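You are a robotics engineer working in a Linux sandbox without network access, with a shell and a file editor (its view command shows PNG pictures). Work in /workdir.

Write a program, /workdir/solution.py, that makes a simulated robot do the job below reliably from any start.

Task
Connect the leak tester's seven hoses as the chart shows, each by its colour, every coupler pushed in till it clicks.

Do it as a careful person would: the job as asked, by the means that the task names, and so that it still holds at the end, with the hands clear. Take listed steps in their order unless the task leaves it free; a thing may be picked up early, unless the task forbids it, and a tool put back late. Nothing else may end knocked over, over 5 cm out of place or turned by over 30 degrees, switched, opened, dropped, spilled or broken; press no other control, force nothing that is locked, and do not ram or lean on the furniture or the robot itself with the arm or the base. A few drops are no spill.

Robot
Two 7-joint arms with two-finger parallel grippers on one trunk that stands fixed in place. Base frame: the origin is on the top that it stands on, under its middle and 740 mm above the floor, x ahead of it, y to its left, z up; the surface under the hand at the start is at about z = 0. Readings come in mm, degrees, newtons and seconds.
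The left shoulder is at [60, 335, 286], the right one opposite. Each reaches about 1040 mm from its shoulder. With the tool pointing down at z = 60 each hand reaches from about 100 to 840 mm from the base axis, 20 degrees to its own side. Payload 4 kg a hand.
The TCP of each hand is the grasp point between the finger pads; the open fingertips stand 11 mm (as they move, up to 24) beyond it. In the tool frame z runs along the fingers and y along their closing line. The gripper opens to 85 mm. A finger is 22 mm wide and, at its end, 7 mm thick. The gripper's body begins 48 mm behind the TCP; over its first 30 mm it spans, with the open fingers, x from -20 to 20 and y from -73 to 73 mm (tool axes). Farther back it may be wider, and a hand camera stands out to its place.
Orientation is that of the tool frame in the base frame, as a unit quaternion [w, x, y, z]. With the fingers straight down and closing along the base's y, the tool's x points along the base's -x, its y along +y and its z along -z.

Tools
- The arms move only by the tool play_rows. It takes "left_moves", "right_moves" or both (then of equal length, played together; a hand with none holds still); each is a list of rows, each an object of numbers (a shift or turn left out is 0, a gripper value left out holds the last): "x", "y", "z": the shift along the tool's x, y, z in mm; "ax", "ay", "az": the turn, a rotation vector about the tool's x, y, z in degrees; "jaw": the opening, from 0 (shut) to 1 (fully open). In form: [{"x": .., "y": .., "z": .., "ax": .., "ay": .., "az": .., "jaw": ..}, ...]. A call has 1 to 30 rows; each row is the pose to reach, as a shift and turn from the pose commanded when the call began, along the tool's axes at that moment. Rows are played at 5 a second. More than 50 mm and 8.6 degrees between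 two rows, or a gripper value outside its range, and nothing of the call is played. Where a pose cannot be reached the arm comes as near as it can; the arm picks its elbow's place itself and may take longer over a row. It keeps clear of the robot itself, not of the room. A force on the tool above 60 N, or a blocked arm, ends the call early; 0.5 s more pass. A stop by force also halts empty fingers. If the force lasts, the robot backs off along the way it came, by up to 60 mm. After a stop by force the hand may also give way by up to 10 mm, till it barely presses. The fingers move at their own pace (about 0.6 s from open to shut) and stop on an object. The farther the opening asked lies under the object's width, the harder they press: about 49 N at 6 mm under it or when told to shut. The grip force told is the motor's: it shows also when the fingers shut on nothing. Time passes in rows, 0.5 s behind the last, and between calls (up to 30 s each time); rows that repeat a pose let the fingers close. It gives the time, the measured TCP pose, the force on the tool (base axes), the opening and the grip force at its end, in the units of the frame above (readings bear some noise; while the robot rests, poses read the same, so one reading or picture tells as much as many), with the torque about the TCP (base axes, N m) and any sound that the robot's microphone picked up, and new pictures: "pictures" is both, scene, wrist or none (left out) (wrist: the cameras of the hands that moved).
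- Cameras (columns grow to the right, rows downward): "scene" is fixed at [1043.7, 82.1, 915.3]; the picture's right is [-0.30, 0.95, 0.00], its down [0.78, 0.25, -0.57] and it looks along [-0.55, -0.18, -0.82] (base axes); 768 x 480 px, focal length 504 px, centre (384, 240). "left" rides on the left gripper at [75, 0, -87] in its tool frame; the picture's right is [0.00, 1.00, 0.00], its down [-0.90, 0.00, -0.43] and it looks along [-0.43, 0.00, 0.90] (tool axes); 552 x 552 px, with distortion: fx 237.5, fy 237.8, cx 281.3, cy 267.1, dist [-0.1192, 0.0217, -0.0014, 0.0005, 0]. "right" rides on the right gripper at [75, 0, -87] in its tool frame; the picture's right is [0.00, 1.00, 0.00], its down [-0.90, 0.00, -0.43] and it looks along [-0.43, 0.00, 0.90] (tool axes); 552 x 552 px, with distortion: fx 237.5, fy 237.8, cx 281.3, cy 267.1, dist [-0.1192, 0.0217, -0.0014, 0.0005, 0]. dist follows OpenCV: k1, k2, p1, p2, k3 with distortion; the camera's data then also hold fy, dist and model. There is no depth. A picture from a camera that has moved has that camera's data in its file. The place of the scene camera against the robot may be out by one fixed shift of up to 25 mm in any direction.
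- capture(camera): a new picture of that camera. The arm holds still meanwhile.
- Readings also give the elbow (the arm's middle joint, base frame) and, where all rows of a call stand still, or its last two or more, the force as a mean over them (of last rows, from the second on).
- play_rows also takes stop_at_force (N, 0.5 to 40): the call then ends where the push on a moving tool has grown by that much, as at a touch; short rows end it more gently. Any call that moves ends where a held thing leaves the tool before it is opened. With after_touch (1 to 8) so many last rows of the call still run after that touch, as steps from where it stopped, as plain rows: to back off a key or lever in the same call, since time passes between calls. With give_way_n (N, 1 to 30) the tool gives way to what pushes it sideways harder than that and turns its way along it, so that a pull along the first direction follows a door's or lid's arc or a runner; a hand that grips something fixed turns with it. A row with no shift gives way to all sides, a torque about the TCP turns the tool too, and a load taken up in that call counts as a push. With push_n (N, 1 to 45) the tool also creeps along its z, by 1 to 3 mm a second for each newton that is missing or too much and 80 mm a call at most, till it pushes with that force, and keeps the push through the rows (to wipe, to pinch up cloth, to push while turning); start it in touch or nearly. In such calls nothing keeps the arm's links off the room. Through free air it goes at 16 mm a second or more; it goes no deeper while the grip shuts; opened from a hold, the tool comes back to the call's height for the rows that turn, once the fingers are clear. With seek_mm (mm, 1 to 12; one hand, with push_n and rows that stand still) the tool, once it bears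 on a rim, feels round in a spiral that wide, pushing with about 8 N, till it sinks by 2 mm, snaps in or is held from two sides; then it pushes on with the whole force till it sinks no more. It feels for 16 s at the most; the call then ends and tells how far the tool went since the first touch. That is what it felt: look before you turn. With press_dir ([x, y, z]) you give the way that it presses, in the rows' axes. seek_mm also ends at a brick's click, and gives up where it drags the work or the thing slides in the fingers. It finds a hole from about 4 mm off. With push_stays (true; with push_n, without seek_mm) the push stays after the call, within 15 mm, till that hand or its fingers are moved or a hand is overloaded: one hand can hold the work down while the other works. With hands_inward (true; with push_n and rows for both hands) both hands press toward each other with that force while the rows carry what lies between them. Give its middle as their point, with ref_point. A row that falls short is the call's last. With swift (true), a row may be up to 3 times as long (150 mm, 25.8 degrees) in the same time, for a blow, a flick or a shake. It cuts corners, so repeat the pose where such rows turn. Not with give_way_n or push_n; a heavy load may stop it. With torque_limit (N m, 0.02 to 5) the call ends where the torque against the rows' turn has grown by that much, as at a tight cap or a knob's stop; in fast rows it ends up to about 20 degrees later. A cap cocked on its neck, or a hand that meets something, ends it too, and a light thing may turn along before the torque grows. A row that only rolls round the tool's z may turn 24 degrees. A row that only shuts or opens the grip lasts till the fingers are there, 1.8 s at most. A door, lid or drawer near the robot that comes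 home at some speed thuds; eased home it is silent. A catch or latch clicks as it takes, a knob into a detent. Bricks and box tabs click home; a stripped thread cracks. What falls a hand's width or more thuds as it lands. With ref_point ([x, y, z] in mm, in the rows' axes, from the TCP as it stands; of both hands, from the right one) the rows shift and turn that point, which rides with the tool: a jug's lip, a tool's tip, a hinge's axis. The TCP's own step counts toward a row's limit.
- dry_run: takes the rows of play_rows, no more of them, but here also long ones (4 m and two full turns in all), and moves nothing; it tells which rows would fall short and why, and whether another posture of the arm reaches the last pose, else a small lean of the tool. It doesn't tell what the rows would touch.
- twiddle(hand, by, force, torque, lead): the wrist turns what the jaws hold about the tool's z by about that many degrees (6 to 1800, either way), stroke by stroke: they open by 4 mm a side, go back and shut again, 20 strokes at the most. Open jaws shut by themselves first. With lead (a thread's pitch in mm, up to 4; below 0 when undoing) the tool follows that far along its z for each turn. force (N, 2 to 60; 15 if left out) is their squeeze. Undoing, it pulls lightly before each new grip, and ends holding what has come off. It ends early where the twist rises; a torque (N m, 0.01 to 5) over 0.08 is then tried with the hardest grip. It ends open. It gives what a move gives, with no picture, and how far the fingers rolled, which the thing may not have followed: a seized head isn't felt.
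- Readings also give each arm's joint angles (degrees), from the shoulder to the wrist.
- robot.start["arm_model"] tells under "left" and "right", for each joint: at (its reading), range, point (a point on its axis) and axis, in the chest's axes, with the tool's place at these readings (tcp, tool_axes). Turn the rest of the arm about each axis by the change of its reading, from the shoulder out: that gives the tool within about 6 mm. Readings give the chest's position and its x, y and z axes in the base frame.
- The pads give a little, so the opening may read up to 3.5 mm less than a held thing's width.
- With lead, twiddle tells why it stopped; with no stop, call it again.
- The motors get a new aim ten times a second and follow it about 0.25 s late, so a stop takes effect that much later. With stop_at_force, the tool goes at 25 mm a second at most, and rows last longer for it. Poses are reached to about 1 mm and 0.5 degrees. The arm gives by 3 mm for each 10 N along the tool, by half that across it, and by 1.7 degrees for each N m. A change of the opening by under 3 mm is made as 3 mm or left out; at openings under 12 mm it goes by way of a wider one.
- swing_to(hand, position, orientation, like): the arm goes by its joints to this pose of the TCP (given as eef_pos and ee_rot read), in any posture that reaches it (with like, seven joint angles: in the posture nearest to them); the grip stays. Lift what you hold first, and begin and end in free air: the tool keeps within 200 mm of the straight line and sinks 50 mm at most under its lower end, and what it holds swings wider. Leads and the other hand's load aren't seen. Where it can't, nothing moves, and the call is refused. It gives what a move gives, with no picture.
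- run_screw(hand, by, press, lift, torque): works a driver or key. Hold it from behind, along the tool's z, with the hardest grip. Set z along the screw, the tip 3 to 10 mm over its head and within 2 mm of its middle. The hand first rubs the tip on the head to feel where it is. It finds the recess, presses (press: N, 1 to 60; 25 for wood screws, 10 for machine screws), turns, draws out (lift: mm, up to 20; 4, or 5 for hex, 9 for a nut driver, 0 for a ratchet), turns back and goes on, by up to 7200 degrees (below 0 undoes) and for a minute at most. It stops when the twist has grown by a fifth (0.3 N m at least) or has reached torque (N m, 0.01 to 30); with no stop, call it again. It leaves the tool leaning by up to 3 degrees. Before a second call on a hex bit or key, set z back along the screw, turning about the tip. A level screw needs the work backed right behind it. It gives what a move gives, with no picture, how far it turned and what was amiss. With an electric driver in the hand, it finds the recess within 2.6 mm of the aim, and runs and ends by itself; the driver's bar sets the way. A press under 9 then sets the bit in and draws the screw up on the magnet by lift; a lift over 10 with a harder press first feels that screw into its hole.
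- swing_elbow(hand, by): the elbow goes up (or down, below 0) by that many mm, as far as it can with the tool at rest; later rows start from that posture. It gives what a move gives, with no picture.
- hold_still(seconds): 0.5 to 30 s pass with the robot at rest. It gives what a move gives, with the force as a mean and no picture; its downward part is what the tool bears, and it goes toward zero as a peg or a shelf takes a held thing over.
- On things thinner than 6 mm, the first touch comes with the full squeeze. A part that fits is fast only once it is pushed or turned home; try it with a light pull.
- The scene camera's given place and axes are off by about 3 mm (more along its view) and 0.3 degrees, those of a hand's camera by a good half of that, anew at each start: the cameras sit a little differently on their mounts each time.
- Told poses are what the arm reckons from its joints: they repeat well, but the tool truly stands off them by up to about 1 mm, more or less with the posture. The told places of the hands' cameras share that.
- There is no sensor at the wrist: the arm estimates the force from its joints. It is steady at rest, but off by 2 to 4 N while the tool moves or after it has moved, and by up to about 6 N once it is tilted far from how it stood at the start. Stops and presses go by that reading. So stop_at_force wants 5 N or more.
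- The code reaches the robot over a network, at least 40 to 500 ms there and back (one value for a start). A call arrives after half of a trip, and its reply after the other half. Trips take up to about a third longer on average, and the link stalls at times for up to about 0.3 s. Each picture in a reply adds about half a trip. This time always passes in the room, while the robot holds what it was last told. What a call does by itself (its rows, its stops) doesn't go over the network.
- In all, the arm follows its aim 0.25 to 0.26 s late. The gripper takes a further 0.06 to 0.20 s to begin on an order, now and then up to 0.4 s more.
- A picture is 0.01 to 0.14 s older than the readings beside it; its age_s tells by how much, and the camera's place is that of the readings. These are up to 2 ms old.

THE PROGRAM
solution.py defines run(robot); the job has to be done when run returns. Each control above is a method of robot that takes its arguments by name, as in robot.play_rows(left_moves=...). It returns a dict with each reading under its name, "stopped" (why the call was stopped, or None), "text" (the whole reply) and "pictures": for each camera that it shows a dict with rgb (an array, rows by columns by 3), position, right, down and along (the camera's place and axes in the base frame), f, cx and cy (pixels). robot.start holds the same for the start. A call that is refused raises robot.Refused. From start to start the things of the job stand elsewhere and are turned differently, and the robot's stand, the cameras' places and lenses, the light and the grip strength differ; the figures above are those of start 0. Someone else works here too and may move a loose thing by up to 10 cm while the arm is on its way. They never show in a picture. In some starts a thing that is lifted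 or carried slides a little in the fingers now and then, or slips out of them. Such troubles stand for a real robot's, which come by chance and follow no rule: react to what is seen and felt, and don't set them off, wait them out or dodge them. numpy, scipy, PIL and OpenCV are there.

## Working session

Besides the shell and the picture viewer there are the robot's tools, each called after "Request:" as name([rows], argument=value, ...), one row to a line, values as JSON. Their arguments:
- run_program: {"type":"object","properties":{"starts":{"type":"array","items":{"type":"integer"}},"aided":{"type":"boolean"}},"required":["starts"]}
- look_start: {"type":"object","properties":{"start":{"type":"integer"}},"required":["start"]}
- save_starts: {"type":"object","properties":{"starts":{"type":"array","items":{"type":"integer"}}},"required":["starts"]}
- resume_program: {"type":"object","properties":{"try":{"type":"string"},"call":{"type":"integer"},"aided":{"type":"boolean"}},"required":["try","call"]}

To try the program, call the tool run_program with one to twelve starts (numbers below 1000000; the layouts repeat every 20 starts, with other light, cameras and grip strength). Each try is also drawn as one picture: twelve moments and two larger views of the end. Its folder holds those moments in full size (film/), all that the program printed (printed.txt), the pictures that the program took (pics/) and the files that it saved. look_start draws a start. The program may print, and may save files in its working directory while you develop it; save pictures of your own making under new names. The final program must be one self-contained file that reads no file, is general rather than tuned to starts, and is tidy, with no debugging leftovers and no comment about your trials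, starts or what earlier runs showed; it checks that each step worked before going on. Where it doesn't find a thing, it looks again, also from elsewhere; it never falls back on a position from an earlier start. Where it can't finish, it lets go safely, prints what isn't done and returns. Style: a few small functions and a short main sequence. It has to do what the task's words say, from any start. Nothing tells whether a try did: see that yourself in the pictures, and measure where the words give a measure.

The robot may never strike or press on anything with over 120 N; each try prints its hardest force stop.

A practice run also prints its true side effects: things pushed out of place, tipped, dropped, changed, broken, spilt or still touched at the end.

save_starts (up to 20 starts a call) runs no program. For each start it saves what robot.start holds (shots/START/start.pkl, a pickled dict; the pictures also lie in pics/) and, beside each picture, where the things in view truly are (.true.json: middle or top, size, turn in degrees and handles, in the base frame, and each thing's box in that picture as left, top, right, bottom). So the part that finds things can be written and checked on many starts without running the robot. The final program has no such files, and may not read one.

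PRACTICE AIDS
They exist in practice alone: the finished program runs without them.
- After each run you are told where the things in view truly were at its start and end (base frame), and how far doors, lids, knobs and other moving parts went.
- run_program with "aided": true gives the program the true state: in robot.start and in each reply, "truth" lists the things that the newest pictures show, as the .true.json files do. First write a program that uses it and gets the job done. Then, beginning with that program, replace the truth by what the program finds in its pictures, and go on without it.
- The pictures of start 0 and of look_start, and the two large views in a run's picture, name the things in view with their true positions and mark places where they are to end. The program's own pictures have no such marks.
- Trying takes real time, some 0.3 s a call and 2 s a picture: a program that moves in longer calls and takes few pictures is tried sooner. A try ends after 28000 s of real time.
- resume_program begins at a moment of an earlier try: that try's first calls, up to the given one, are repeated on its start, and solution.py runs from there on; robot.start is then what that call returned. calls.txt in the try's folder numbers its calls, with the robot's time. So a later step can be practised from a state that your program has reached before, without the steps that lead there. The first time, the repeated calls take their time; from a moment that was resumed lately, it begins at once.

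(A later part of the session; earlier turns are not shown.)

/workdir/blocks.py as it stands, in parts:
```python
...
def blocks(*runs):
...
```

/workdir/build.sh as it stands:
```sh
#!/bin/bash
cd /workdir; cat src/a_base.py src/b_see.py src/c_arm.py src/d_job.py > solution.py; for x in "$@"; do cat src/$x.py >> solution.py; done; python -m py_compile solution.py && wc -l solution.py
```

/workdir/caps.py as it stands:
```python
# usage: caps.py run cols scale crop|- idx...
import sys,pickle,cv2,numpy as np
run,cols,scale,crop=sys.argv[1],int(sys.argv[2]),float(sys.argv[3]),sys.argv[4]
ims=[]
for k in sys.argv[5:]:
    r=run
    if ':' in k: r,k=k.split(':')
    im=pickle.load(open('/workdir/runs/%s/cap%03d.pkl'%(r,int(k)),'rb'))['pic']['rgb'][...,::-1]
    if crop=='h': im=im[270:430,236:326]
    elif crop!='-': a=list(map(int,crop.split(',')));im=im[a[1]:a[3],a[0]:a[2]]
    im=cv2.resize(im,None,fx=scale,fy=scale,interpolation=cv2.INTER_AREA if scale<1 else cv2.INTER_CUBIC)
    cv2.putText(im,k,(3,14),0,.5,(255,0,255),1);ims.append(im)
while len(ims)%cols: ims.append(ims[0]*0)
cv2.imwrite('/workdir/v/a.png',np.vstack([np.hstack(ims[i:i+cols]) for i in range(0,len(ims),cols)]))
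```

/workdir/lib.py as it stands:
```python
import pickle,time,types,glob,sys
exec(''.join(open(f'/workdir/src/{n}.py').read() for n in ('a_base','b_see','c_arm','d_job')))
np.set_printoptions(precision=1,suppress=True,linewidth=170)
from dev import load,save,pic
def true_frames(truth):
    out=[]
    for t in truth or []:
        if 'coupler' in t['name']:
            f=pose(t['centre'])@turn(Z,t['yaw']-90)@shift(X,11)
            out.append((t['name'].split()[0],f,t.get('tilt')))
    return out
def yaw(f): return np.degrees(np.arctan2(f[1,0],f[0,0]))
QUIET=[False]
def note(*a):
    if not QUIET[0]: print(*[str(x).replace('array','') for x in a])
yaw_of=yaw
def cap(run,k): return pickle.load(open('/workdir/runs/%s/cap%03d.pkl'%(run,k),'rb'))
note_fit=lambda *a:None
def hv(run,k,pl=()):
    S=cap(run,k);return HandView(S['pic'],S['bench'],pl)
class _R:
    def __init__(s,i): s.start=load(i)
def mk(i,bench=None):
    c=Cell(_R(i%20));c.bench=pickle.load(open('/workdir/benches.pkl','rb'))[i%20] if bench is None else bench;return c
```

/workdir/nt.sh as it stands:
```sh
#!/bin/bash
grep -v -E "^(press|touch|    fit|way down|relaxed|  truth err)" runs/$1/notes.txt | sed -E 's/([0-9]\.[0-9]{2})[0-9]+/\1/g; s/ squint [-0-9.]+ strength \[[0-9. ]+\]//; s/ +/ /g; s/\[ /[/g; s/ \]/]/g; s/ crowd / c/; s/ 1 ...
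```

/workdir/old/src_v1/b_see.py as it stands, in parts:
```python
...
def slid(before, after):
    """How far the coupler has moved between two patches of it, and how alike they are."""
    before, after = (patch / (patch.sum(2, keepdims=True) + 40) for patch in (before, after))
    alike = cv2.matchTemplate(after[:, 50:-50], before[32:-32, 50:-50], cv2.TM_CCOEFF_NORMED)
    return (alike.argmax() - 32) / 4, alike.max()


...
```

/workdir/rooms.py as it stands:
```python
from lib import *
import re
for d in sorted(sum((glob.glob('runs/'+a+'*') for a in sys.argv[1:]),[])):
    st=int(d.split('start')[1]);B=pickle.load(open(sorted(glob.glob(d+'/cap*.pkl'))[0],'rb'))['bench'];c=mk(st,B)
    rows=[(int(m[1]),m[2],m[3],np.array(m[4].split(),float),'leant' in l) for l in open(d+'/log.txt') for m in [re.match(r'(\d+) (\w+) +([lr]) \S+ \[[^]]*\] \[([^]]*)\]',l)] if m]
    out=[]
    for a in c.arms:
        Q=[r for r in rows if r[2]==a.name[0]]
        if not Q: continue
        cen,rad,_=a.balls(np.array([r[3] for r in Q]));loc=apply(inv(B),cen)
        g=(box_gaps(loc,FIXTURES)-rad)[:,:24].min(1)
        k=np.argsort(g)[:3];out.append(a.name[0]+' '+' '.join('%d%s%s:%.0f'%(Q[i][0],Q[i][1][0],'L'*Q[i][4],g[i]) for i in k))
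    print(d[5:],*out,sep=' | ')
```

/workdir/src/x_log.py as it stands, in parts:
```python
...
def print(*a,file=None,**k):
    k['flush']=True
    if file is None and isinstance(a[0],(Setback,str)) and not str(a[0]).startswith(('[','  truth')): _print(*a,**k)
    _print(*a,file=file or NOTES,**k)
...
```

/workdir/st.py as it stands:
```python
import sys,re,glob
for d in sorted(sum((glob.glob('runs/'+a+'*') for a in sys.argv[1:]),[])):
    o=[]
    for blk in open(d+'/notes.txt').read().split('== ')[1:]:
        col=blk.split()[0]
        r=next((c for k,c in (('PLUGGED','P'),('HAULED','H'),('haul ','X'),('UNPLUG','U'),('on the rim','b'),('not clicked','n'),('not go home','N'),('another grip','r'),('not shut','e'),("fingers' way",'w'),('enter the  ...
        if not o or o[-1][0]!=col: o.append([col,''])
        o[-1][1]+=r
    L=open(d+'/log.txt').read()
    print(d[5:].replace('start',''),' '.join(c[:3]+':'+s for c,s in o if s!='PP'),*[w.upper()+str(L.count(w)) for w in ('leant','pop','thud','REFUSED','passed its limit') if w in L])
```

Request:
resume_program(try="025_start73", call=449)

```text
start 73: the program ran to its end; ended at 961 s after 32 calls; force stops 0; side effects: none; picture: runs/027_start73/film.png
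truly, at the start (base frame, mm): blue hose middle [308.0, -356.0, 3.0]; blue coupler middle [214.0, -315.0, 8.0], turned 51.0 degrees; blue coupler middle [247.0, -274.0, 8.0], turned 51.0 degrees; white hose middle [428.0, -310.0, 4.0]; white coupler middle [337.0, -262.0, 8.0], turned 48.0 degrees; white coupler middle [372.0, -224.0, 8.0], turned 48.0 degrees; black hose middle [416.0, -216.0, 3.0]; black coupler middle [335.0, -151.0, 8.0], turned 34.0 degrees; black coupler middle [378.0, -122.0, 8.0], turned 34.0 degrees; green hose middle [559.0, -117.0, 5.0]; green coupler middle [458.0, -90.0, 8.0], turned 62.0 degrees; green coupler middle [486.0, -48.0, 8.0], turned 62.0 degrees; orange hose middle [627.0, -118.0, 5.0]; orange coupler middle [570.0, -34.0, 8.0], turned 21.0 degrees; orange coupler middle [615.0, -17.0, 8.0], turned 22.0 degrees; yellow hose middle [680.0, 7.0, 4.0]
truly, at the end (base frame, mm): blue hose middle [308.0, -356.0, 3.0]; blue coupler middle [214.0, -315.0, 8.0], turned 51.0 degrees; blue coupler middle [247.0, -274.0, 8.0], turned 51.0 degrees; white hose middle [428.0, -310.0, 4.0]; white coupler middle [337.0, -262.0, 8.0], turned 48.0 degrees; white coupler middle [372.0, -224.0, 8.0], turned 48.0 degrees; black hose middle [416.0, -216.0, 3.0]; black coupler middle [335.0, -151.0, 8.0], turned 34.0 degrees; black coupler middle [378.0, -122.0, 8.0], turned 34.0 degrees; green hose middle [513.0, -52.0, 29.0]; green coupler middle [412.0, -25.0, 51.0], turned 49.0 degrees; green coupler middle [491.0, 53.0, 50.0], turned 46.0 degrees; orange hose middle [572.0, 6.0, 42.0]; orange coupler middle [450.0, 12.0, 50.0], turned 46.0 degrees; orange coupler middle [567.0, 130.0, 50.0], turned 43.0 degrees; yellow hose middle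 [651.0, 88.0, 36.0]
not connected: []
```

```bash
cd /workdir && cut -c1-110 runs/027*/notes.txt | head -40
```

```text
== green 0 902.8
[2] [4] [6] found [ 86 303  17]y12t22
plan 6 180 r [15.6  3.1] [ 0  0 15  0] crowd 0.0
[8] hover [-0.5  1. ] 1 0.7
shut [0.4 0.3 0. ] 15.4
draw 25.0 0.0 [0. 0.]
[18] port [ 0.8 -1.2] 1.25 squint -2.5 strength [48.9]
touch 0 6.5 depth -1.0 [0.1 6.3] [ 0 -1  0] F [10  2 -1]
touch 0 -1 depth 2.5 [-0.1 -0.2] [0 0 0] F [8 0 0]
press depth 4.5 [-0.1 -0.2] [0 0 0] F [9 0 0] 4
press depth 5.6 [ 0.1 -0.4] [0 0 0] F [16 -1 -1] 4
press depth 6.4 [-0.1 -0.4] [0 0 0] F [21 -2 -1] 4
press depth 10.7 [-0.1 -0.5] [0 0 0] F [21 -2 -2] heard: snap 4
PLUGGED 6
not connected: []
```

```bash
cd /workdir && ./build.sh x_log && mkdir -p old/src_v8 && cp src/*.py old/src_v8/ && grep -c "cfg" solution.py
```

```text
1178 solution.py
0
```

Request:
run_program(starts=[133,153,173,137,157,177,80,100,87,107])

```text
start 133: the program ran to its end; ended at 3135 s after 1552 calls; force stops 0; side effects: none; picture: runs/028_start133/film.png
truly, at the start (base frame, mm): blue hose middle [309.0, -356.0, 3.0]; blue coupler middle [215.0, -315.0, 8.0], turned 51.0 degrees; blue coupler middle [247.0, -274.0, 8.0], turned 51.0 degrees; white hose middle [428.0, -310.0, 4.0]; white coupler middle [337.0, -262.0, 8.0], turned 48.0 degrees; white coupler middle [372.0, -224.0, 8.0], turned 48.0 degrees; black hose middle [416.0, -216.0, 3.0]; black coupler middle [335.0, -151.0, 8.0], turned 34.0 degrees; black coupler middle [378.0, -122.0, 8.0], turned 34.0 degrees; green hose middle [559.0, -116.0, 5.0]; green coupler middle [458.0, -90.0, 8.0], turned 62.0 degrees; green coupler middle [486.0, -48.0, 8.0], turned 62.0 degrees; orange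 hose middle [627.0, -118.0, 5.0]; orange coupler middle [570.0, -34.0, 8.0], turned 21.0 degrees; orange coupler middle [615.0, -17.0, 8.0], turned 22.0 degrees; yellow hose middle [680.0, 8.0, 4.0]
truly, at the end (base frame, mm): blue hose middle [287.0, -285.0, 35.0]; blue coupler middle [179.0, -258.0, 50.0], turned 45.0 degrees; blue coupler middle [261.0, -176.0, 50.0], turned 45.0 degrees; white hose middle [325.0, -246.0, 30.0]; white coupler middle [220.0, -217.0, 50.0], turned 46.0 degrees; white coupler middle [298.0, -139.0, 50.0], turned 45.0 degrees; black hose middle [428.0, -147.0, 34.0]; black coupler middle [335.0, -103.0, 49.0], turned 44.0 degrees; black coupler middle [376.0, -62.0, 50.0], turned 45.0 degrees; green hose middle [474.0, -43.0, 53.0]; green coupler middle [460.0, 7.0, 24.0], turned -165.0 degrees; green coupler middle [413.0, -25.0, 50.0], turned -115.0 degrees; orange hose middle [551.0, 8.0, 42.0]; orange coupler middle [449.0, 12.0, 50.0], turned 44.0 degrees; orange coupler middle [568.0, 130.0, 50.0], turned 43.0 degrees; yellow hose middle [651.0, 88.0, 34.0]
Not connected: green

start 153: the program ran to its end; ended at 975 s after 549 calls; force stops 0; side effects: none; picture: runs/028_start153/film.png
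truly, at the start (base frame, mm): blue hose middle [308.0, -356.0, 3.0]; blue coupler middle [214.0, -315.0, 8.0], turned 51.0 degrees; blue coupler middle [247.0, -274.0, 8.0], turned 51.0 degrees; white hose middle [428.0, -310.0, 4.0]; white coupler middle [337.0, -262.0, 8.0], turned 48.0 degrees; white coupler middle [372.0, -224.0, 8.0], turned 48.0 degrees; black hose middle [416.0, -216.0, 3.0]; black coupler middle [335.0, -151.0, 8.0], turned 34.0 degrees; black coupler middle [378.0, -122.0, 8.0], turned 34.0 degrees; green hose middle [559.0, -117.0, 5.0]; green coupler middle [458.0, -90.0, 8.0], turned 62.0 degrees; green coupler middle [486.0, -48.0, 8.0], turned 62.0 degrees; orange hose middle [627.0, -118.0, 5.0]; orange coupler middle [570.0, -34.0, 8.0], turned 21.0 degrees; orange coupler middle [615.0, -17.0, 8.0], turned 22.0 degrees; yellow hose middle [680.0, 7.0, 4.0]
truly, at the end (base frame, mm): blue hose middle [287.0, -285.0, 34.0]; blue coupler middle [179.0, -258.0, 49.0], turned 44.0 degrees; blue coupler middle [261.0, -176.0, 50.0], turned 45.0 degrees; white hose middle [325.0, -246.0, 30.0]; white coupler middle [220.0, -217.0, 50.0], turned 46.0 degrees; white coupler middle [298.0, -140.0, 50.0], turned 45.0 degrees; black hose middle [428.0, -148.0, 34.0]; black coupler middle [335.0, -103.0, 49.0], turned 44.0 degrees; black coupler middle [376.0, -62.0, 50.0], turned 45.0 degrees; green hose middle [518.0, -54.0, 31.0]; green coupler middle [412.0, -25.0, 50.0], turned 45.0 degrees; green coupler middle [490.0, 53.0, 50.0], turned 45.0 degrees; orange hose middle [574.0, 9.0, 38.0]; orange coupler middle [450.0, 12.0, 50.0], turned 47.0 degrees; orange coupler middle [568.0, 130.0, 50.0], turned 43.0 degrees; yellow hose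 middle [651.0, 87.0, 35.0]
All seven hoses are connected.

start 173: the program ran to its end; ended at 1173 s after 625 calls; force stops 0; side effects: none; picture: runs/028_start173/film.png
truly, at the start (base frame, mm): blue hose middle [308.0, -356.0, 3.0]; blue coupler middle [214.0, -315.0, 8.0], turned 51.0 degrees; blue coupler middle [247.0, -274.0, 8.0], turned 51.0 degrees; white hose middle [428.0, -310.0, 4.0]; white coupler middle [337.0, -262.0, 8.0], turned 48.0 degrees; white coupler middle [372.0, -224.0, 8.0], turned 48.0 degrees; black hose middle [416.0, -216.0, 3.0]; black coupler middle [335.0, -151.0, 8.0], turned 34.0 degrees; black coupler middle [378.0, -122.0, 8.0], turned 34.0 degrees; green hose middle [559.0, -117.0, 5.0]; green coupler middle [458.0, -90.0, 8.0], turned 62.0 degrees; green coupler middle [486.0, -48.0, 8.0], turned 62.0 degrees; orange hose middle [627.0, -118.0, 5.0]; orange coupler middle [570.0, -34.0, 8.0], turned 21.0 degrees; orange coupler middle [615.0, -17.0, 8.0], turned 22.0 degrees; yellow hose middle [680.0, 7.0, 4.0]
truly, at the end (base frame, mm): blue hose middle [287.0, -285.0, 34.0]; blue coupler middle [179.0, -258.0, 50.0], turned 45.0 degrees; blue coupler middle [261.0, -176.0, 50.0], turned 45.0 degrees; white hose middle [325.0, -247.0, 29.0]; white coupler middle [220.0, -217.0, 50.0], turned 46.0 degrees; white coupler middle [298.0, -140.0, 49.0], turned 46.0 degrees; black hose middle [428.0, -148.0, 35.0]; black coupler middle [335.0, -103.0, 49.0], turned 44.0 degrees; black coupler middle [376.0, -62.0, 50.0], turned 45.0 degrees; green hose middle [519.0, -51.0, 28.0]; green coupler middle [413.0, -25.0, 49.0], turned 43.0 degrees; green coupler middle [490.0, 53.0, 50.0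], turned 45.0 degrees; orange hose middle [573.0, 8.0, 40.0]; orange coupler middle [450.0, 12.0, 50.0], turned 46.0 degrees; orange coupler middle [568.0, 130.0, 50.0], turned 44.0 degrees; yellow hose middle [651.0, 88.0, 34.0]
All seven hoses are connected.

start 137: the program ran to its end; ended at 1144 s after 651 calls; force stops 0; side effects: none; picture: runs/028_start137/film.png
truly, at the start (base frame, mm): blue hose middle [400.0, -401.0, 21.0]; blue coupler middle [300.0, -391.0, 8.0], turned 79.0 degrees; blue coupler middle [318.0, -348.0, 10.0], turned 147.0 degrees; white hose middle [417.0, -347.0, 4.0]; white coupler middle [359.0, -261.0, 8.0], turned 18.0 degrees; white coupler middle [410.0, -246.0, 8.0], turned 22.0 degrees; black hose middle [479.0, -255.0, 4.0]; black coupler middle [413.0, -176.0, 8.0], turned 25.0 degrees; black coupler middle [460.0, -154.0, 8.0], turned 25.0 degrees; green hose middle [561.0, -139.0, 4.0]; green coupler middle [474.0, -86.0, 8.0], turned 44.0 degrees; green coupler middle [511.0, -50.0, 8.0], turned 44.0 degrees; orange hose middle [641.0, -82.0, 4.0]; orange coupler middle [566.0, -13.0, 8.0], turned 32.0 degrees; orange coupler middle [610.0, 15.0, 9.0], turned 34.0 degrees; yellow hose middle [657.0, 0.0, 5.0]
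truly, at the end (base frame, mm): blue hose middle [290.0, -285.0, 41.0]; blue coupler middle [261.0, -177.0, 50.0], turned -136.0 degrees; blue coupler middle [179.0, -258.0, 49.0], turned -132.0 degrees; white hose middle [325.0, -247.0, 32.0]; white coupler middle [220.0, -217.0, 50.0], turned 46.0 degrees; white coupler middle [298.0, -140.0, 49.0], turned 45.0 degrees; black hose middle [426.0, -150.0, 33.0]; black coupler middle [335.0, -103.0, 49.0], turned 45.0 degrees; black coupler middle [376.0, -62.0, 50.0], turned 45.0 degrees; green hose middle [520.0, -52.0, 34.0]; green coupler middle [412.0, -25.0, 49.0], turned 44.0 degrees; green coupler middle [490.0, 53.0, 50.0], turned 45.0 degrees; orange hose middle [572.0, 8.0, 35.0]; orange coupler middle [450.0, 12.0, 50.0], turned 46.0 degrees; orange coupler middle [568.0, 130.0, 50.0], turned 44.0 degrees; yellow hose middle [645.0, 82.0, 38.0]
All seven hoses are connected.

start 157: the program ran to its end; ended at 1060 s after 614 calls; force stops 0; side effects: none; picture: runs/028_start157/film.png
truly, at the start (base frame, mm): blue hose middle [400.0, -401.0, 21.0]; blue coupler middle [300.0, -391.0, 8.0], turned 79.0 degrees; blue coupler middle [318.0, -348.0, 10.0], turned 147.0 degrees; white hose middle [417.0, -347.0, 4.0]; white coupler middle [359.0, -261.0, 8.0], turned 18.0 degrees; white coupler middle [410.0, -246.0, 8.0], turned 22.0 degrees; black hose middle [479.0, -255.0, 4.0]; black coupler middle [413.0, -176.0, 8.0], turned 25.0 degrees; black coupler middle [460.0, -154.0, 8.0], turned 25.0 degrees; green hose middle [561.0, -139.0, 4.0]; green coupler middle [474.0, -86.0, 8.0], turned 44.0 degrees; green coupler middle [511.0, -50.0, 8.0], turned 44.0 degrees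; orange hose middle [641.0, -82.0, 4.0]; orange coupler middle [566.0, -13.0, 8.0], turned 32.0 degrees; orange coupler middle [610.0, 15.0, 9.0], turned 34.0 degrees; yellow hose middle [657.0, 0.0, 5.0]
truly, at the end (base frame, mm): blue hose middle [258.0, -252.0, 51.0]; blue coupler middle [261.0, -177.0, 50.0], turned -135.0 degrees; blue coupler middle [180.0, -258.0, 50.0], turned -133.0 degrees; white hose middle [322.0, -244.0, 51.0]; white coupler middle [220.0, -217.0, 50.0], turned 45.0 degrees; white coupler middle [298.0, -140.0, 49.0], turned 46.0 degrees; black hose middle [425.0, -150.0, 32.0]; black coupler middle [335.0, -103.0, 49.0], turned 44.0 degrees; black coupler middle [376.0, -62.0, 50.0], turned 45.0 degrees; green hose middle [520.0, -53.0, 32.0]; green coupler middle [413.0, -25.0, 49.0], turned 44.0 degrees; green coupler middle [491.0, 52.0, 50.0], turned 45.0 degrees; orange hose middle [574.0, 16.0, 33.0]; orange coupler middle [449.0, 12.0, 50.0], turned 46.0 degrees; orange coupler middle [568.0, 131.0, 50.0], turned 46.0 degrees; yellow hose middle [641.0, 80.0, 35.0]
All seven hoses are connected.

start 177: the program ran to its end; ended at 1610 s after 905 calls; force stops 0; side effects: none; picture: runs/028_start177/film.png
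truly, at the start (base frame, mm): blue hose middle [400.0, -401.0, 21.0]; blue coupler middle [300.0, -391.0, 8.0], turned 79.0 degrees; blue coupler middle [318.0, -348.0, 10.0], turned 147.0 degrees; white hose middle [417.0, -347.0, 4.0]; white coupler middle [359.0, -261.0, 8.0], turned 18.0 degrees; white coupler middle [410.0, -246.0, 8.0], turned 22.0 degrees; black hose middle [479.0, -255.0, 4.0]; black coupler middle [413.0, -176.0, 8.0], turned 25.0 degrees; black coupler middle [460.0, -154.0, 8.0], turned 25.0 degrees; green hose middle [561.0, -139.0, 4.0]; green coupler middle [474.0, -86.0, 8.0], turned 44.0 degrees; green coupler middle [511.0, -50.0, 8.0], turned 44.0 degrees; orange hose middle [641.0, -82.0, 4.0]; orange coupler middle [566.0, -13.0, 8.0], turned 32.0 degrees; orange coupler middle [610.0, 15.0, 9.0], turned 34.0 degrees; yellow hose middle [657.0, 0.0, 5.0]
truly, at the end (base frame, mm): blue hose middle [268.0, -274.0, 71.0]; blue coupler middle [261.0, -177.0, 50.0], turned -136.0 degrees; blue coupler middle [179.0, -258.0, 51.0], turned 44.0 degrees; white hose middle [320.0, -245.0, 41.0]; white coupler middle [220.0, -217.0, 50.0], turned 46.0 degrees; white coupler middle [298.0, -140.0, 50.0], turned 45.0 degrees; black hose middle [426.0, -150.0, 33.0]; black coupler middle [335.0, -103.0, 49.0], turned 45.0 degrees; black coupler middle [376.0, -62.0, 50.0], turned 45.0 degrees; green hose middle [520.0, -53.0, 32.0]; green coupler middle [413.0, -25.0, 49.0], turned 44.0 degrees; green coupler middle [490.0, 53.0, 50.0], turned 45.0 degrees; orange hose middle [572.0, 16.0, 30.0]; orange coupler middle [449.0, 12.0, 51.0], turned 49.0 degrees; orange coupler middle [568.0, 131.0, 50.0], turned 45.0 degrees; yellow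 hose middle [649.0, 84.0, 36.0]
All seven hoses are connected.

start 80: the program ran to its end; ended at 1116 s after 605 calls; force stops 0; side effects: none; picture: runs/028_start80/film.png
truly, at the start (base frame, mm): blue hose middle [358.0, -405.0, 4.0]; blue coupler middle [272.0, -349.0, 8.0], turned 42.0 degrees; blue coupler middle [310.0, -314.0, 8.0], turned 42.0 degrees; white hose middle [334.0, -336.0, 5.0]; white coupler middle [260.0, -265.0, 8.0], turned 32.0 degrees; white coupler middle [303.0, -239.0, 8.0], turned 30.0 degrees; black hose middle [442.0, -185.0, 4.0]; black coupler middle [356.0, -130.0, 8.0], turned 43.0 degrees; black coupler middle [393.0, -95.0, 8.0], turned 43.0 degrees; green hose middle [546.0, -88.0, 4.0]; green coupler middle [457.0, -38.0, 8.0], turned 46.0 degrees; green coupler middle [493.0, 0.0, 8.0], turned 46.0 degrees; orange hose middle [669.0, 1.0, 4.0]; orange coupler middle [567.0, -1.0, 8.0], turned 76.0 degrees; orange coupler middle [579.0, 49.0, 8.0], turned 76.0 degrees; yellow hose middle [743.0, 78.0, 6.0]
truly, at the end (base frame, mm): blue hose middle [287.0, -285.0, 35.0]; blue coupler middle [179.0, -258.0, 50.0], turned 44.0 degrees; blue coupler middle [261.0, -176.0, 50.0], turned 45.0 degrees; white hose middle [327.0, -246.0, 33.0]; white coupler middle [220.0, -217.0, 50.0], turned 45.0 degrees; white coupler middle [298.0, -140.0, 50.0], turned 44.0 degrees; black hose middle [425.0, -150.0, 32.0]; black coupler middle [335.0, -103.0, 49.0], turned 44.0 degrees; black coupler middle [376.0, -62.0, 50.0], turned 45.0 degrees; green hose middle [520.0, -52.0, 32.0]; green coupler middle [412.0, -25.0, 49.0], turned 43.0 degrees; green coupler middle [490.0, 53.0, 50.0], turned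 45.0 degrees; orange hose middle [563.0, 22.0, 80.0]; orange coupler middle [449.0, 11.0, 50.0], turned 44.0 degrees; orange coupler middle [568.0, 130.0, 50.0], turned 44.0 degrees; yellow hose middle [650.0, 84.0, 45.0]
All seven hoses are connected.

start 100: the program ran to its end; ended at 1014 s after 581 calls; force stops 0; side effects: none; picture: runs/028_start100/film.png
truly, at the start (base frame, mm): blue hose middle [358.0, -405.0, 4.0]; blue coupler middle [272.0, -349.0, 8.0], turned 42.0 degrees; blue coupler middle [310.0, -314.0, 8.0], turned 42.0 degrees; white hose middle [334.0, -336.0, 5.0]; white coupler middle [260.0, -265.0, 8.0], turned 32.0 degrees; white coupler middle [303.0, -239.0, 8.0], turned 30.0 degrees; black hose middle [442.0, -185.0, 4.0]; black coupler middle [356.0, -130.0, 8.0], turned 43.0 degrees; black coupler middle [393.0, -94.0, 8.0], turned 43.0 degrees; green hose middle [546.0, -88.0, 4.0]; green coupler middle [457.0, -37.0, 8.0], turned 46.0 degrees; green coupler middle [493.0, 0.0, 8.0], turned 46.0 degrees; orange hose middle [669.0, 1.0, 4.0]; orange coupler middle [567.0, -1.0, 8.0], turned 76.0 degrees; orange coupler middle [579.0, 49.0, 8.0], turned 76.0 degrees; yellow hose middle [743.0, 78.0, 6.0]
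truly, at the end (base frame, mm): blue hose middle [287.0, -285.0, 34.0]; blue coupler middle [179.0, -258.0, 50.0], turned 45.0 degrees; blue coupler middle [261.0, -177.0, 50.0], turned 45.0 degrees; white hose middle [327.0, -244.0, 31.0]; white coupler middle [220.0, -217.0, 50.0], turned 46.0 degrees; white coupler middle [298.0, -140.0, 50.0], turned 44.0 degrees; black hose middle [425.0, -150.0, 33.0]; black coupler middle [335.0, -103.0, 49.0], turned 44.0 degrees; black coupler middle [376.0, -62.0, 50.0], turned 45.0 degrees; green hose middle [520.0, -53.0, 33.0]; green coupler middle [413.0, -25.0, 50.0], turned 46.0 degrees; green coupler middle [491.0, 52.0, 49.0], turned 46.0 degrees; orange hose middle [573.0, 7.0, 44.0]; orange coupler middle [450.0, 12.0, 50.0], turned 47.0 degrees; orange coupler middle [567.0, 130.0, 50.0], turned 43.0 degrees; yellow hose middle [649.0, 85.0, 41.0]
All seven hoses are connected.

start 87: the program ran to its end; ended at 2438 s after 1196 calls; force stops 0; side effects: none; picture: runs/028_start87/film.png
truly, at the start (base frame, mm): blue hose middle [300.0, -358.0, 3.0]; blue coupler middle [197.0, -349.0, 8.0], turned 70.0 degrees; blue coupler middle [215.0, -300.0, 8.0], turned 70.0 degrees; white hose middle [421.0, -353.0, 5.0]; white coupler middle [346.0, -281.0, 8.0], turned 32.0 degrees; white coupler middle [399.0, -252.0, 9.0], turned 26.0 degrees; black hose middle [399.0, -261.0, 4.0]; black coupler middle [315.0, -204.0, 8.0], turned 39.0 degrees; black coupler middle [353.0, -168.0, 8.0], turned 41.0 degrees; green hose middle [485.0, -187.0, 4.0]; green coupler middle [400.0, -129.0, 8.0], turned 41.0 degrees; green coupler middle [440.0, -95.0, 8.0], turned 41.0 degrees; orange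 hose middle [678.0, -8.0, 5.0]; orange coupler middle [574.0, 3.0, 8.0], turned 72.0 degrees; orange coupler middle [593.0, 41.0, 9.0], turned 75.0 degrees; yellow hose middle [712.0, 44.0, 6.0]
truly, at the end (base frame, mm): blue hose middle [287.0, -285.0, 34.0]; blue coupler middle [179.0, -258.0, 50.0], turned 44.0 degrees; blue coupler middle [261.0, -176.0, 50.0], turned 45.0 degrees; white hose middle [327.0, -246.0, 32.0]; white coupler middle [220.0, -217.0, 49.0], turned 45.0 degrees; white coupler middle [298.0, -140.0, 50.0], turned 45.0 degrees; black hose middle [350.0, -142.0, 48.0]; black coupler middle [335.0, -103.0, 50.0], turned 44.0 degrees; black coupler middle [375.0, -62.0, 50.0], turned 44.0 degrees; green hose middle [520.0, -53.0, 35.0]; green coupler middle [412.0, -25.0, 50.0], turned 45.0 degrees; green coupler middle [490.0, 53.0, 50.0], turned 44.0 degrees; orange hose middle [576.0, 20.0, 36.0]; orange coupler middle [449.0, 12.0, 51.0], turned 111.0 degrees; orange coupler middle [568.0, 130.0, 50.0], turned 45.0 degrees; yellow hose middle [648.0, 84.0, 40.0]
All seven hoses are connected.

start 107: the program ran to its end; ended at 3192 s after 1613 calls; force stops 0; side effects: none; picture: runs/028_start107/film.png
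truly, at the start (base frame, mm): blue hose middle [300.0, -358.0, 3.0]; blue coupler middle [197.0, -349.0, 8.0], turned 70.0 degrees; blue coupler middle [215.0, -300.0, 8.0], turned 70.0 degrees; white hose middle [421.0, -353.0, 5.0]; white coupler middle [346.0, -281.0, 8.0], turned 32.0 degrees; white coupler middle [399.0, -252.0, 9.0], turned 26.0 degrees; black hose middle [399.0, -261.0, 4.0]; black coupler middle [315.0, -204.0, 8.0], turned 39.0 degrees; black coupler middle [353.0, -168.0, 8.0], turned 41.0 degrees; green hose middle [485.0, -187.0, 4.0]; green coupler middle [400.0, -129.0, 8.0], turned 41.0 degrees; green coupler middle [440.0, -95.0, 8.0], turned 41.0 degrees; orange hose middle [678.0, -8.0, 5.0]; orange coupler middle [574.0, 3.0, 8.0], turned 72.0 degrees; orange coupler middle [593.0, 41.0, 9.0], turned 75.0 degrees; yellow hose middle [712.0, 44.0, 6.0]
truly, at the end (base frame, mm): blue hose middle [300.0, -358.0, 4.0]; blue coupler middle [197.0, -349.0, 9.0], turned 70.0 degrees; blue coupler middle [215.0, -300.0, 9.0], turned 70.0 degrees; white hose middle [395.0, -242.0, 26.0]; white coupler middle [399.0, -243.0, 12.0], turned -62.0 degrees; white coupler middle [343.0, -309.0, 8.0], turned -108.0 degrees; black hose middle [388.0, -160.0, 42.0]; black coupler middle [335.0, -103.0, 50.0], turned 45.0 degrees; black coupler middle [375.0, -62.0, 50.0], turned 43.0 degrees; green hose middle [520.0, -52.0, 33.0]; green coupler middle [413.0, -25.0, 49.0], turned 44.0 degrees; green coupler middle [490.0, 53.0, 50.0], turned 45.0 degrees; orange hose middle [607.0, 46.0, 28.0]; orange coupler middle [570.0, 129.0, 49.0], turned -136.0 degrees; orange coupler middle [554.0, 52.0, 12.0], turned -141.0 degrees; yellow hose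 middle [629.0, 78.0, 34.0]
Not connected: blue, white, orange
```

```bash
cd /workdir && python st.py 028 && python rooms.py 028 | cut -c1-60 | sed -n '1,10p' | awk '{print $1,$4}' | tr '\n' ' '; grep -c DROOP runs/028*/notes.txt | tr '\n' ' ' | sed 's/runs.028_start//g;s/.notes.txt//g'
```

```text
028_100 red:PrP yel:rPP gre:PrP
028_107 red:rPP ora:PrrrrrUcrrcrUrrrrrUrrrrrU whi:rrrrrH??rPHnP?Hr POP2 THUD2
028_133 red:PrP ora:PrrrP gre:PrrrrrUrrrcrUrrrcrUnP ora:wwwwwP gre:UUUUUUU POP1 THUD1
028_137 red:rPP yel:PrP ora:PrP
028_153 red:PrP ora:PrP
028_157 red:rPP yel:PrP ora:PrP THUD1
028_173 red:nPrP ora:PrrrP
028_177 red:rbrPnP yel:PrP ora:PrrrrrHPP blu:PnP POP1
028_80 red:PrP yel:rPnP gre:PrP
028_87 red:rrrrrH?PnUP ora:PrrrrrUrrrrrHPP whi:rnUPP LEANT2 POP1
028_start100 13p:2 028_start107 90c:-6 028_start133 13p:6 028_start137 14p:17 028_start153 13p:3 028_start157 73p:1 028_start173 13p:-0 028_start177 194s:-1 028_start80 13p:-0 028_start87 173pL:-9 100:0 107:1 133:0 137:1 153:0 157:0 173:0 177:1 80:0 87:1 
```

```bash
cd /workdir && cat > nb.sh <<'EOF'
#!/bin/bash
./nt.sh $1 v | grep "== $2" | sed -n "$3" | sed -E 's/\|shut \[[^]]*\]/|s/; s/\|draw[^|]*//; s/the coupler //; s/\|\[[0-9]+\] hover[^|]*//g; s/\|slid[^|]*//; s/^== //; s/needs another grip/regrip/; s/(\|caught[^|]*)+/|CAUGHT/; s/ \[(inf|[0-9.]+) (inf|[0-9.]+)\]/ \1,\2/g' | cut -c1-${4:-210}
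EOF
chmod +x nb.sh; ./nb.sh 028_start107 orange 1,9p; echo; ./nb.sh 028_start107 white 1,9p; echo; grep -h -E "thud|leant" runs/028*/log.txt | sed -E 's/ +/ /g' | cut -c1-200; grep -h UNPLUG runs/028*/notes.txt | cut -c1-90 | sed -E 's/ +/ /g' | awk 'NR%2'
```

```text
orange 0|[189,193] [68 459 8]y28 [93 442 8]y71|p 7 l inf,inf [0 -4 0 -2] c0|p 10 r 12.9,5.3 [0 0 10 0] c1.7|s 15.5|[207] port [-4.1 4.5] 1.07|PLUGGED 10
orange 0|[225,229] [71 508 16]y70t18|p 7 r 34.8,18.1 [0 0 25 0] c11.1|p 7 Sr 6.6,5.2 [0 0 -10 6] c0.2|s 3.7|lay down 120 478 25 3.5|CAUGHT|!! regrip
orange 1|[257,261]|[263,267]|[270,274] [75 554 40]y123t-8|p 7 l 28.2,inf [0 -4 5 -2] c4.6|s 3.7|lay down 120 477 50 17.6|!! regrip
orange 2|[299,303] [50 566 10]y-4t4|p 7 l inf,inf [0 -4 0 -2] c1|p 7 Sr 11.9,11.6 [-25 0 20 6] c1|s 3.7|lay down 105 476 0 3.3|CAUGHT|!! regrip
orange 3|[335,339]|[341,345]|[348,352]|[354,358] [87 561 21]y-21t-2|p 7 r 32.,20.9 [0 0 10 0] c16.4|p 7 Sr 21.1,17.1 [0 0 10 5] c0.3|s 3.7|lay down 105 486 0 2.7|CAUGHT|!! regrip
orange 4|[380,384] [107 564 22]y-25t-4|p 7 r 23.8,9.3 [0 0 10 5] c0|p 7 Sr 9.4,3.9 [-25 0 10 3] c0|s 3.1|lay down 120 489 0 3|CAUGHT|!! regrip
orange 5|[406,410] [106 562 27]y-33t-4|p 7 r 22.7,11.4 [0 0 10 -1] c1.4|p 7 Sr 10.1,6.7 [0 0 20 4] c0|[412] [414] [416] plan 10 78 r 24.7,4.9 [0 24 10 0] c0|s 15.5|UNPLUG 10 depth 11.8 [0.6 -0.3] [0 1 1] F [-23
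orange 6|[430,434] [106 564 24]y-31t-12|p 7 r inf,8.8 [0 0 10 -2] c0|s 15.5|lay down 105 485 0 2.8|CAUGHT|!! the hose is caught
orange 7|[466,470] [81 532 15]y-5t16|p 7 r 27.4,16.9 [0 4 15 0] c8.7|p 7 Sr 16.8,15.2 [0 0 20 0] c10.5|s 15.5|lay down 120 456 25 15.8|!! regrip

white 0|[1032,1036] [162 111 8]y20 [157 253 8]y-26|p 1 r inf,1.8 [0 0 10 0] c0|p 3 r 18.4,5.1 [0 0 10 2] c0|s 3.7|lay down 120 189 0 3.3|!! regrip
white 1|[1060,1064] [149 100 8]y42 [98 216 8]y8|p 1 r inf,3.1 [0 0 15 0] c0|p 3 r 21.8,8.7 [0 0 10 5] c0.3|s 3.7|lay down 105 170 0 3.5|!! regrip
white 2|[1089,1093] [124 65 8]y39 [91 209 8]y-6|p 1 r inf,3.3 [0 -4 10 0] c0|p 3 r 18.5,6.5 [0 0 10 3] c0|p 3 Sr 7.1,2.4 [0 0 10 4] c0|s 4|lay down 105 149 0 2.3|!! regrip
white 3|[1110,1114] [117 57 8]y20 [120 208 9]y-31t2|p 1 r inf,4.7 [0 -4 15 0] c0|p 3 r 18.2,6.6 [0 0 15 3] c0|s 3.1|lay down 90 161 -25 3.3|!! regrip
white 4|[1138,1142] [101 68 8]y27 [72 179 8]y-6|p 1 r 22.,4. [0 0 15 0] c0|p 3 r 17.6,5.3 [0 0 15 0] c1.8|p 3 Sr 7.3,5.6 [-25 0 10 0] c1.5|s 15.5|lay down 90 133 0 2.9|!! regrip
white 5|[1160,1164] [101 66 8]y22 [83 170 8]y-5|p 1 r 25.8,4. [0 0 10 0] c0|p 3 r 15.7,4.7 [0 0 15 0] c0|p 3 Sr 3.7,2.3 [0 0 0 0] c0|s 15.2|haul 170 243 0 320 -15 2|HAULED|!! has not clicked yet
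white 6|[1204,1208] [228 281 9]y-142t2 [179 267 8]y69|p 3 r 31.6,4.7 [0 0 10 0] c1|p 1 r 32.5,11.1 [0 0 10 0] c9.3|s 15.5|lay down 195 340 -52.08 7.4|!! the hand would have to turn over
white 7|[1227,1231] [210 266 8]y-144 [141 290 29]y32t-22|p 1 r 25.3,4.7 [0 -4 10 0] c0.3|p 3 r inf,11.2 [0 4 10 0] c8.6|s 15.5|lay down 195 158 -52.65 7.8|!! the hand would have to turn over
white 8|[1250,1254] [197 249 8]y-152 [132 306 20]y10t-22|p 1 r 25.2,5.5 [0 -4 10 0] c0.9|p 3 r inf,16.7 [0 4 10 -2] c10|p 1 Sr 6.7,3. [180 0 0 1] c0.3|s 3.1|lay down 195 189 -61.88 6.9|!! regrip

729 play_ r 1480.6 [123.2 488.6 200.5] [ 30 59 4 31 -10 98 -44] [ 1.1 0.1 -0.4] 60.8 ['heard: thud']
1136 play_ r 2257.0 [109.7 151.1 199.8] [ 27 11 25 120 -23 57 -59] [ 0.3 -0.3 0.8] 60.1 ['heard: thud']
818 play_ r 1749.5 [181. 412.6 200.6] [ 18 53 2 46 -16 94 -49] [-0.1 -1. 0.3] 60.5 ['heard: thud']
255 play_ r 484.9 [118.5 509.2 81.3] [ 26 63 -5 44 -6 76 -83] [0.7 0.3 0. ] 60.1 ['heard: thud']
173 play_ l 424.9 [129.3 642.5 28. ] [ 14 67 -16 46 20 67 23] [-0.6 -0.4 -0.5] 29.5 ['the left upper arm leant on something, up to 8 N']
174 play_ l 426.1 [128.3 641. 25.5] [ 14 67 -16 47 20 66 22] [ 0.4 -0.8 0.4] 15.1 ['the left upper arm leant on something, up to 8 N']
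UNPLUG 10 depth 11.8 [ 0.6 -0.3] [0 1 1] F [-23 6 0]
UNPLUG 10 depth 12.0 [ 0.8 -0.6] [0 1 1] F [-24 7 0]
UNPLUG 1 depth -20.3 [ 2.7 -0.1] [0 0 0] F [ 0 1 -1] heard: pop
UNPLUG 8 depth 9.9 [-2.3 -0.6] [ 0 1 -6] F [-28 -3 0]
UNPLUG 8 depth 8.5 [-0.5 -0.6] [ 0 1 -5] F [-25 -3 0]
UNPLUG 6 depth 9.8 [-0.4 -0.5] [0 2 4] F [-36 3 0]
UNPLUG 6 depth 9.4 [-0.1 -0.6] [0 2 5] F [-35 4 0]
UNPLUG 6 depth 9.2 [-0.6 -0.5] [0 2 5] F [-35 4 0]
UNPLUG 7 depth -16.0 [6.3 0.6] [0 0 2] F [1 2 0] heard: pop
UNPLUG 7 depth 5.8 [-0.6 -0.5] [0 2 3] F [-30 2 0]
UNPLUG 3 depth -25.5 [-2. 0.7] [0 0 0] F [ 0 -1 1]
```

```bash
cd /workdir && python - <<'EOF'
import sys;sys.path.insert(0,'/workdir')
from blocks import *
o=[]
for run,col,ns in (('028_start107','orange',(1,2,3,5,8,12)),('028_start133','green',(1,2,4,7,12,19))):
    B=[b for b in blocks(run) if b['col']==col]
    o+=['%s:%s'%(run,B[n]['sv'][0][1]) for n in ns]
import os;os.system('python caps.py x 4 .75 90,50,462,340 '+' '.join(o))
EOF
```

```text
(no output)
```

View /workdir/v/a.png

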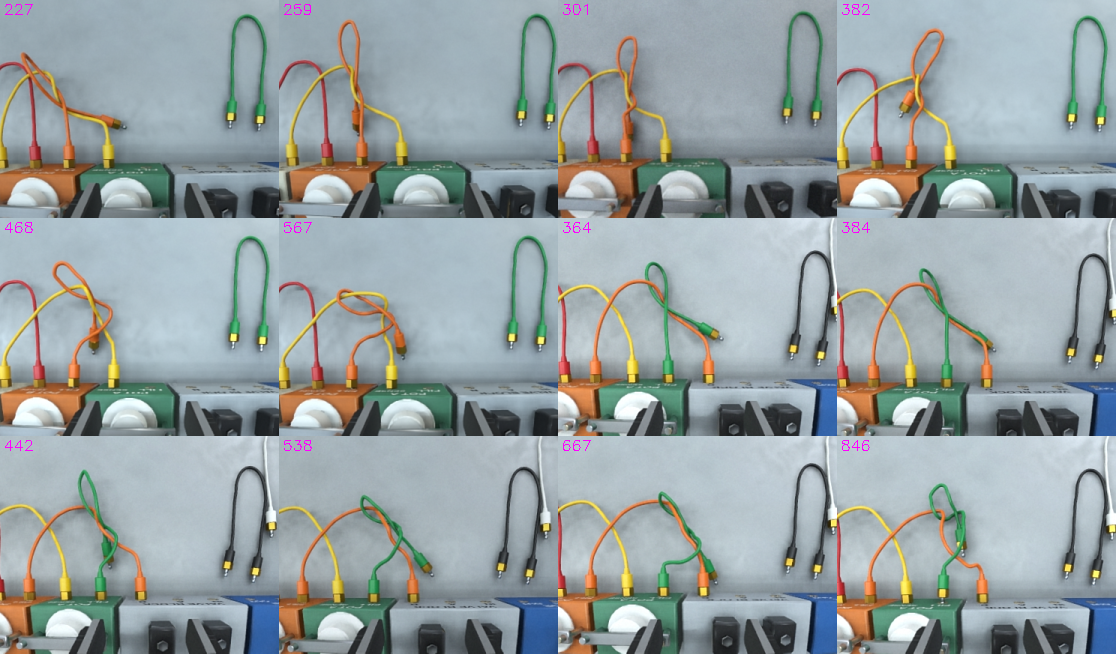

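```bash
cd /workdir && cat > u4.py <<'EOF'
from blocks import *
from collections import defaultdict,Counter
CH={"blue": (0, 2), "white": (1, 3), "black": (4, 5), "green": (6, 8),"orange": (7, 10), "yellow": (9, 12), "red": (11, 13)}
import sys
S=defaultdict(list);seq=defaultdict(lambda:[None,'',None,''])
for b in blocks(*sys.argv[1:]):
    k=(b['d'],b['col']);s=seq[k]
    m=re.search(r'PLUGGED (\d+)',b['blk'])
    if s[0] is None:
        if m:
            p=int(m[1]);o=sum(CH[b['col']])-p
            inside=lambda q:any(a<q<c and {a,c}<=b['plugged'] for a,c in CH.values())
            s[0]='inner' if inside(p) else 'outer' if inside(o) else 'free'
        else: s[3]+=b['r']
    else: s[1]+=b['r']
for (d,col),s in seq.items(): S[col,s[0]].append((s[1],int(d.split('start')[1])%20))
for k in sorted(S,key=str):
    c=Counter(x[0] for x in S[k]);print(k,len(S[k]),'P:',c['P'],'rP:',c['rP'],' '.join('%s(%d)'%(x[0][:9],x[1]) for x in S[k] if x[0] not in('P','rP','nP')))
EOF
python u4.py 020 022 025 028
```

```text
('black', 'free') 46 P: 41 rP: 2 nnnnnnnnn(2)
('blue', 'free') 3 P: 2 rP: 0 rnP(14)
('blue', 'inner') 41 P: 34 rP: 0 hP(6) rnP(17) bnP(17) bP(17) nne?eP(17)
('blue', 'outer') 1 P: 1 rP: 0 
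('green', 'free') 6 P: 6 rP: 0 
('green', 'inner') 33 P: 26 rP: 4 rcrP(13) bbrhwbbrh(13) rrrrrUrrr(13)
('green', 'outer') 7 P: 1 rP: 4 cnrrheeee(13)
('orange', 'inner') 25 P: 16 rP: 3 cP(7) rrrwwwwrP(13) rrrnwhP(13) rrrrrUcrr(7) rrrPwwwww(13) rrrP(13)
('orange', 'outer') 21 P: 9 rP: 4 creeeeerr(17) cP(17) crrrwccrr(17) rwrwHPccr(7) crwrUPmrr(17) crrbwrbrh(17) rrrrrHPP(17) rrrrrUrrr(7)
('red', 'free') 43 P: 17 rP: 22 rnP(12) nUP(7)
('red', 'inner') 3 P: 3 rP: 0 
('white', 'free') 43 P: 39 rP: 0 ??rP(4) ??rP(6) HnP?Hr(7)
('white', 'inner') 1 P: 0 rP: 1 
('white', 'outer') 2 P: 1 rP: 1 
('yellow', 'inner') 28 P: 19 rP: 8 brrP(0)
('yellow', 'outer') 18 P: 13 rP: 1 vvwvvrovr(0) hP(5) rrrnP(0)
```

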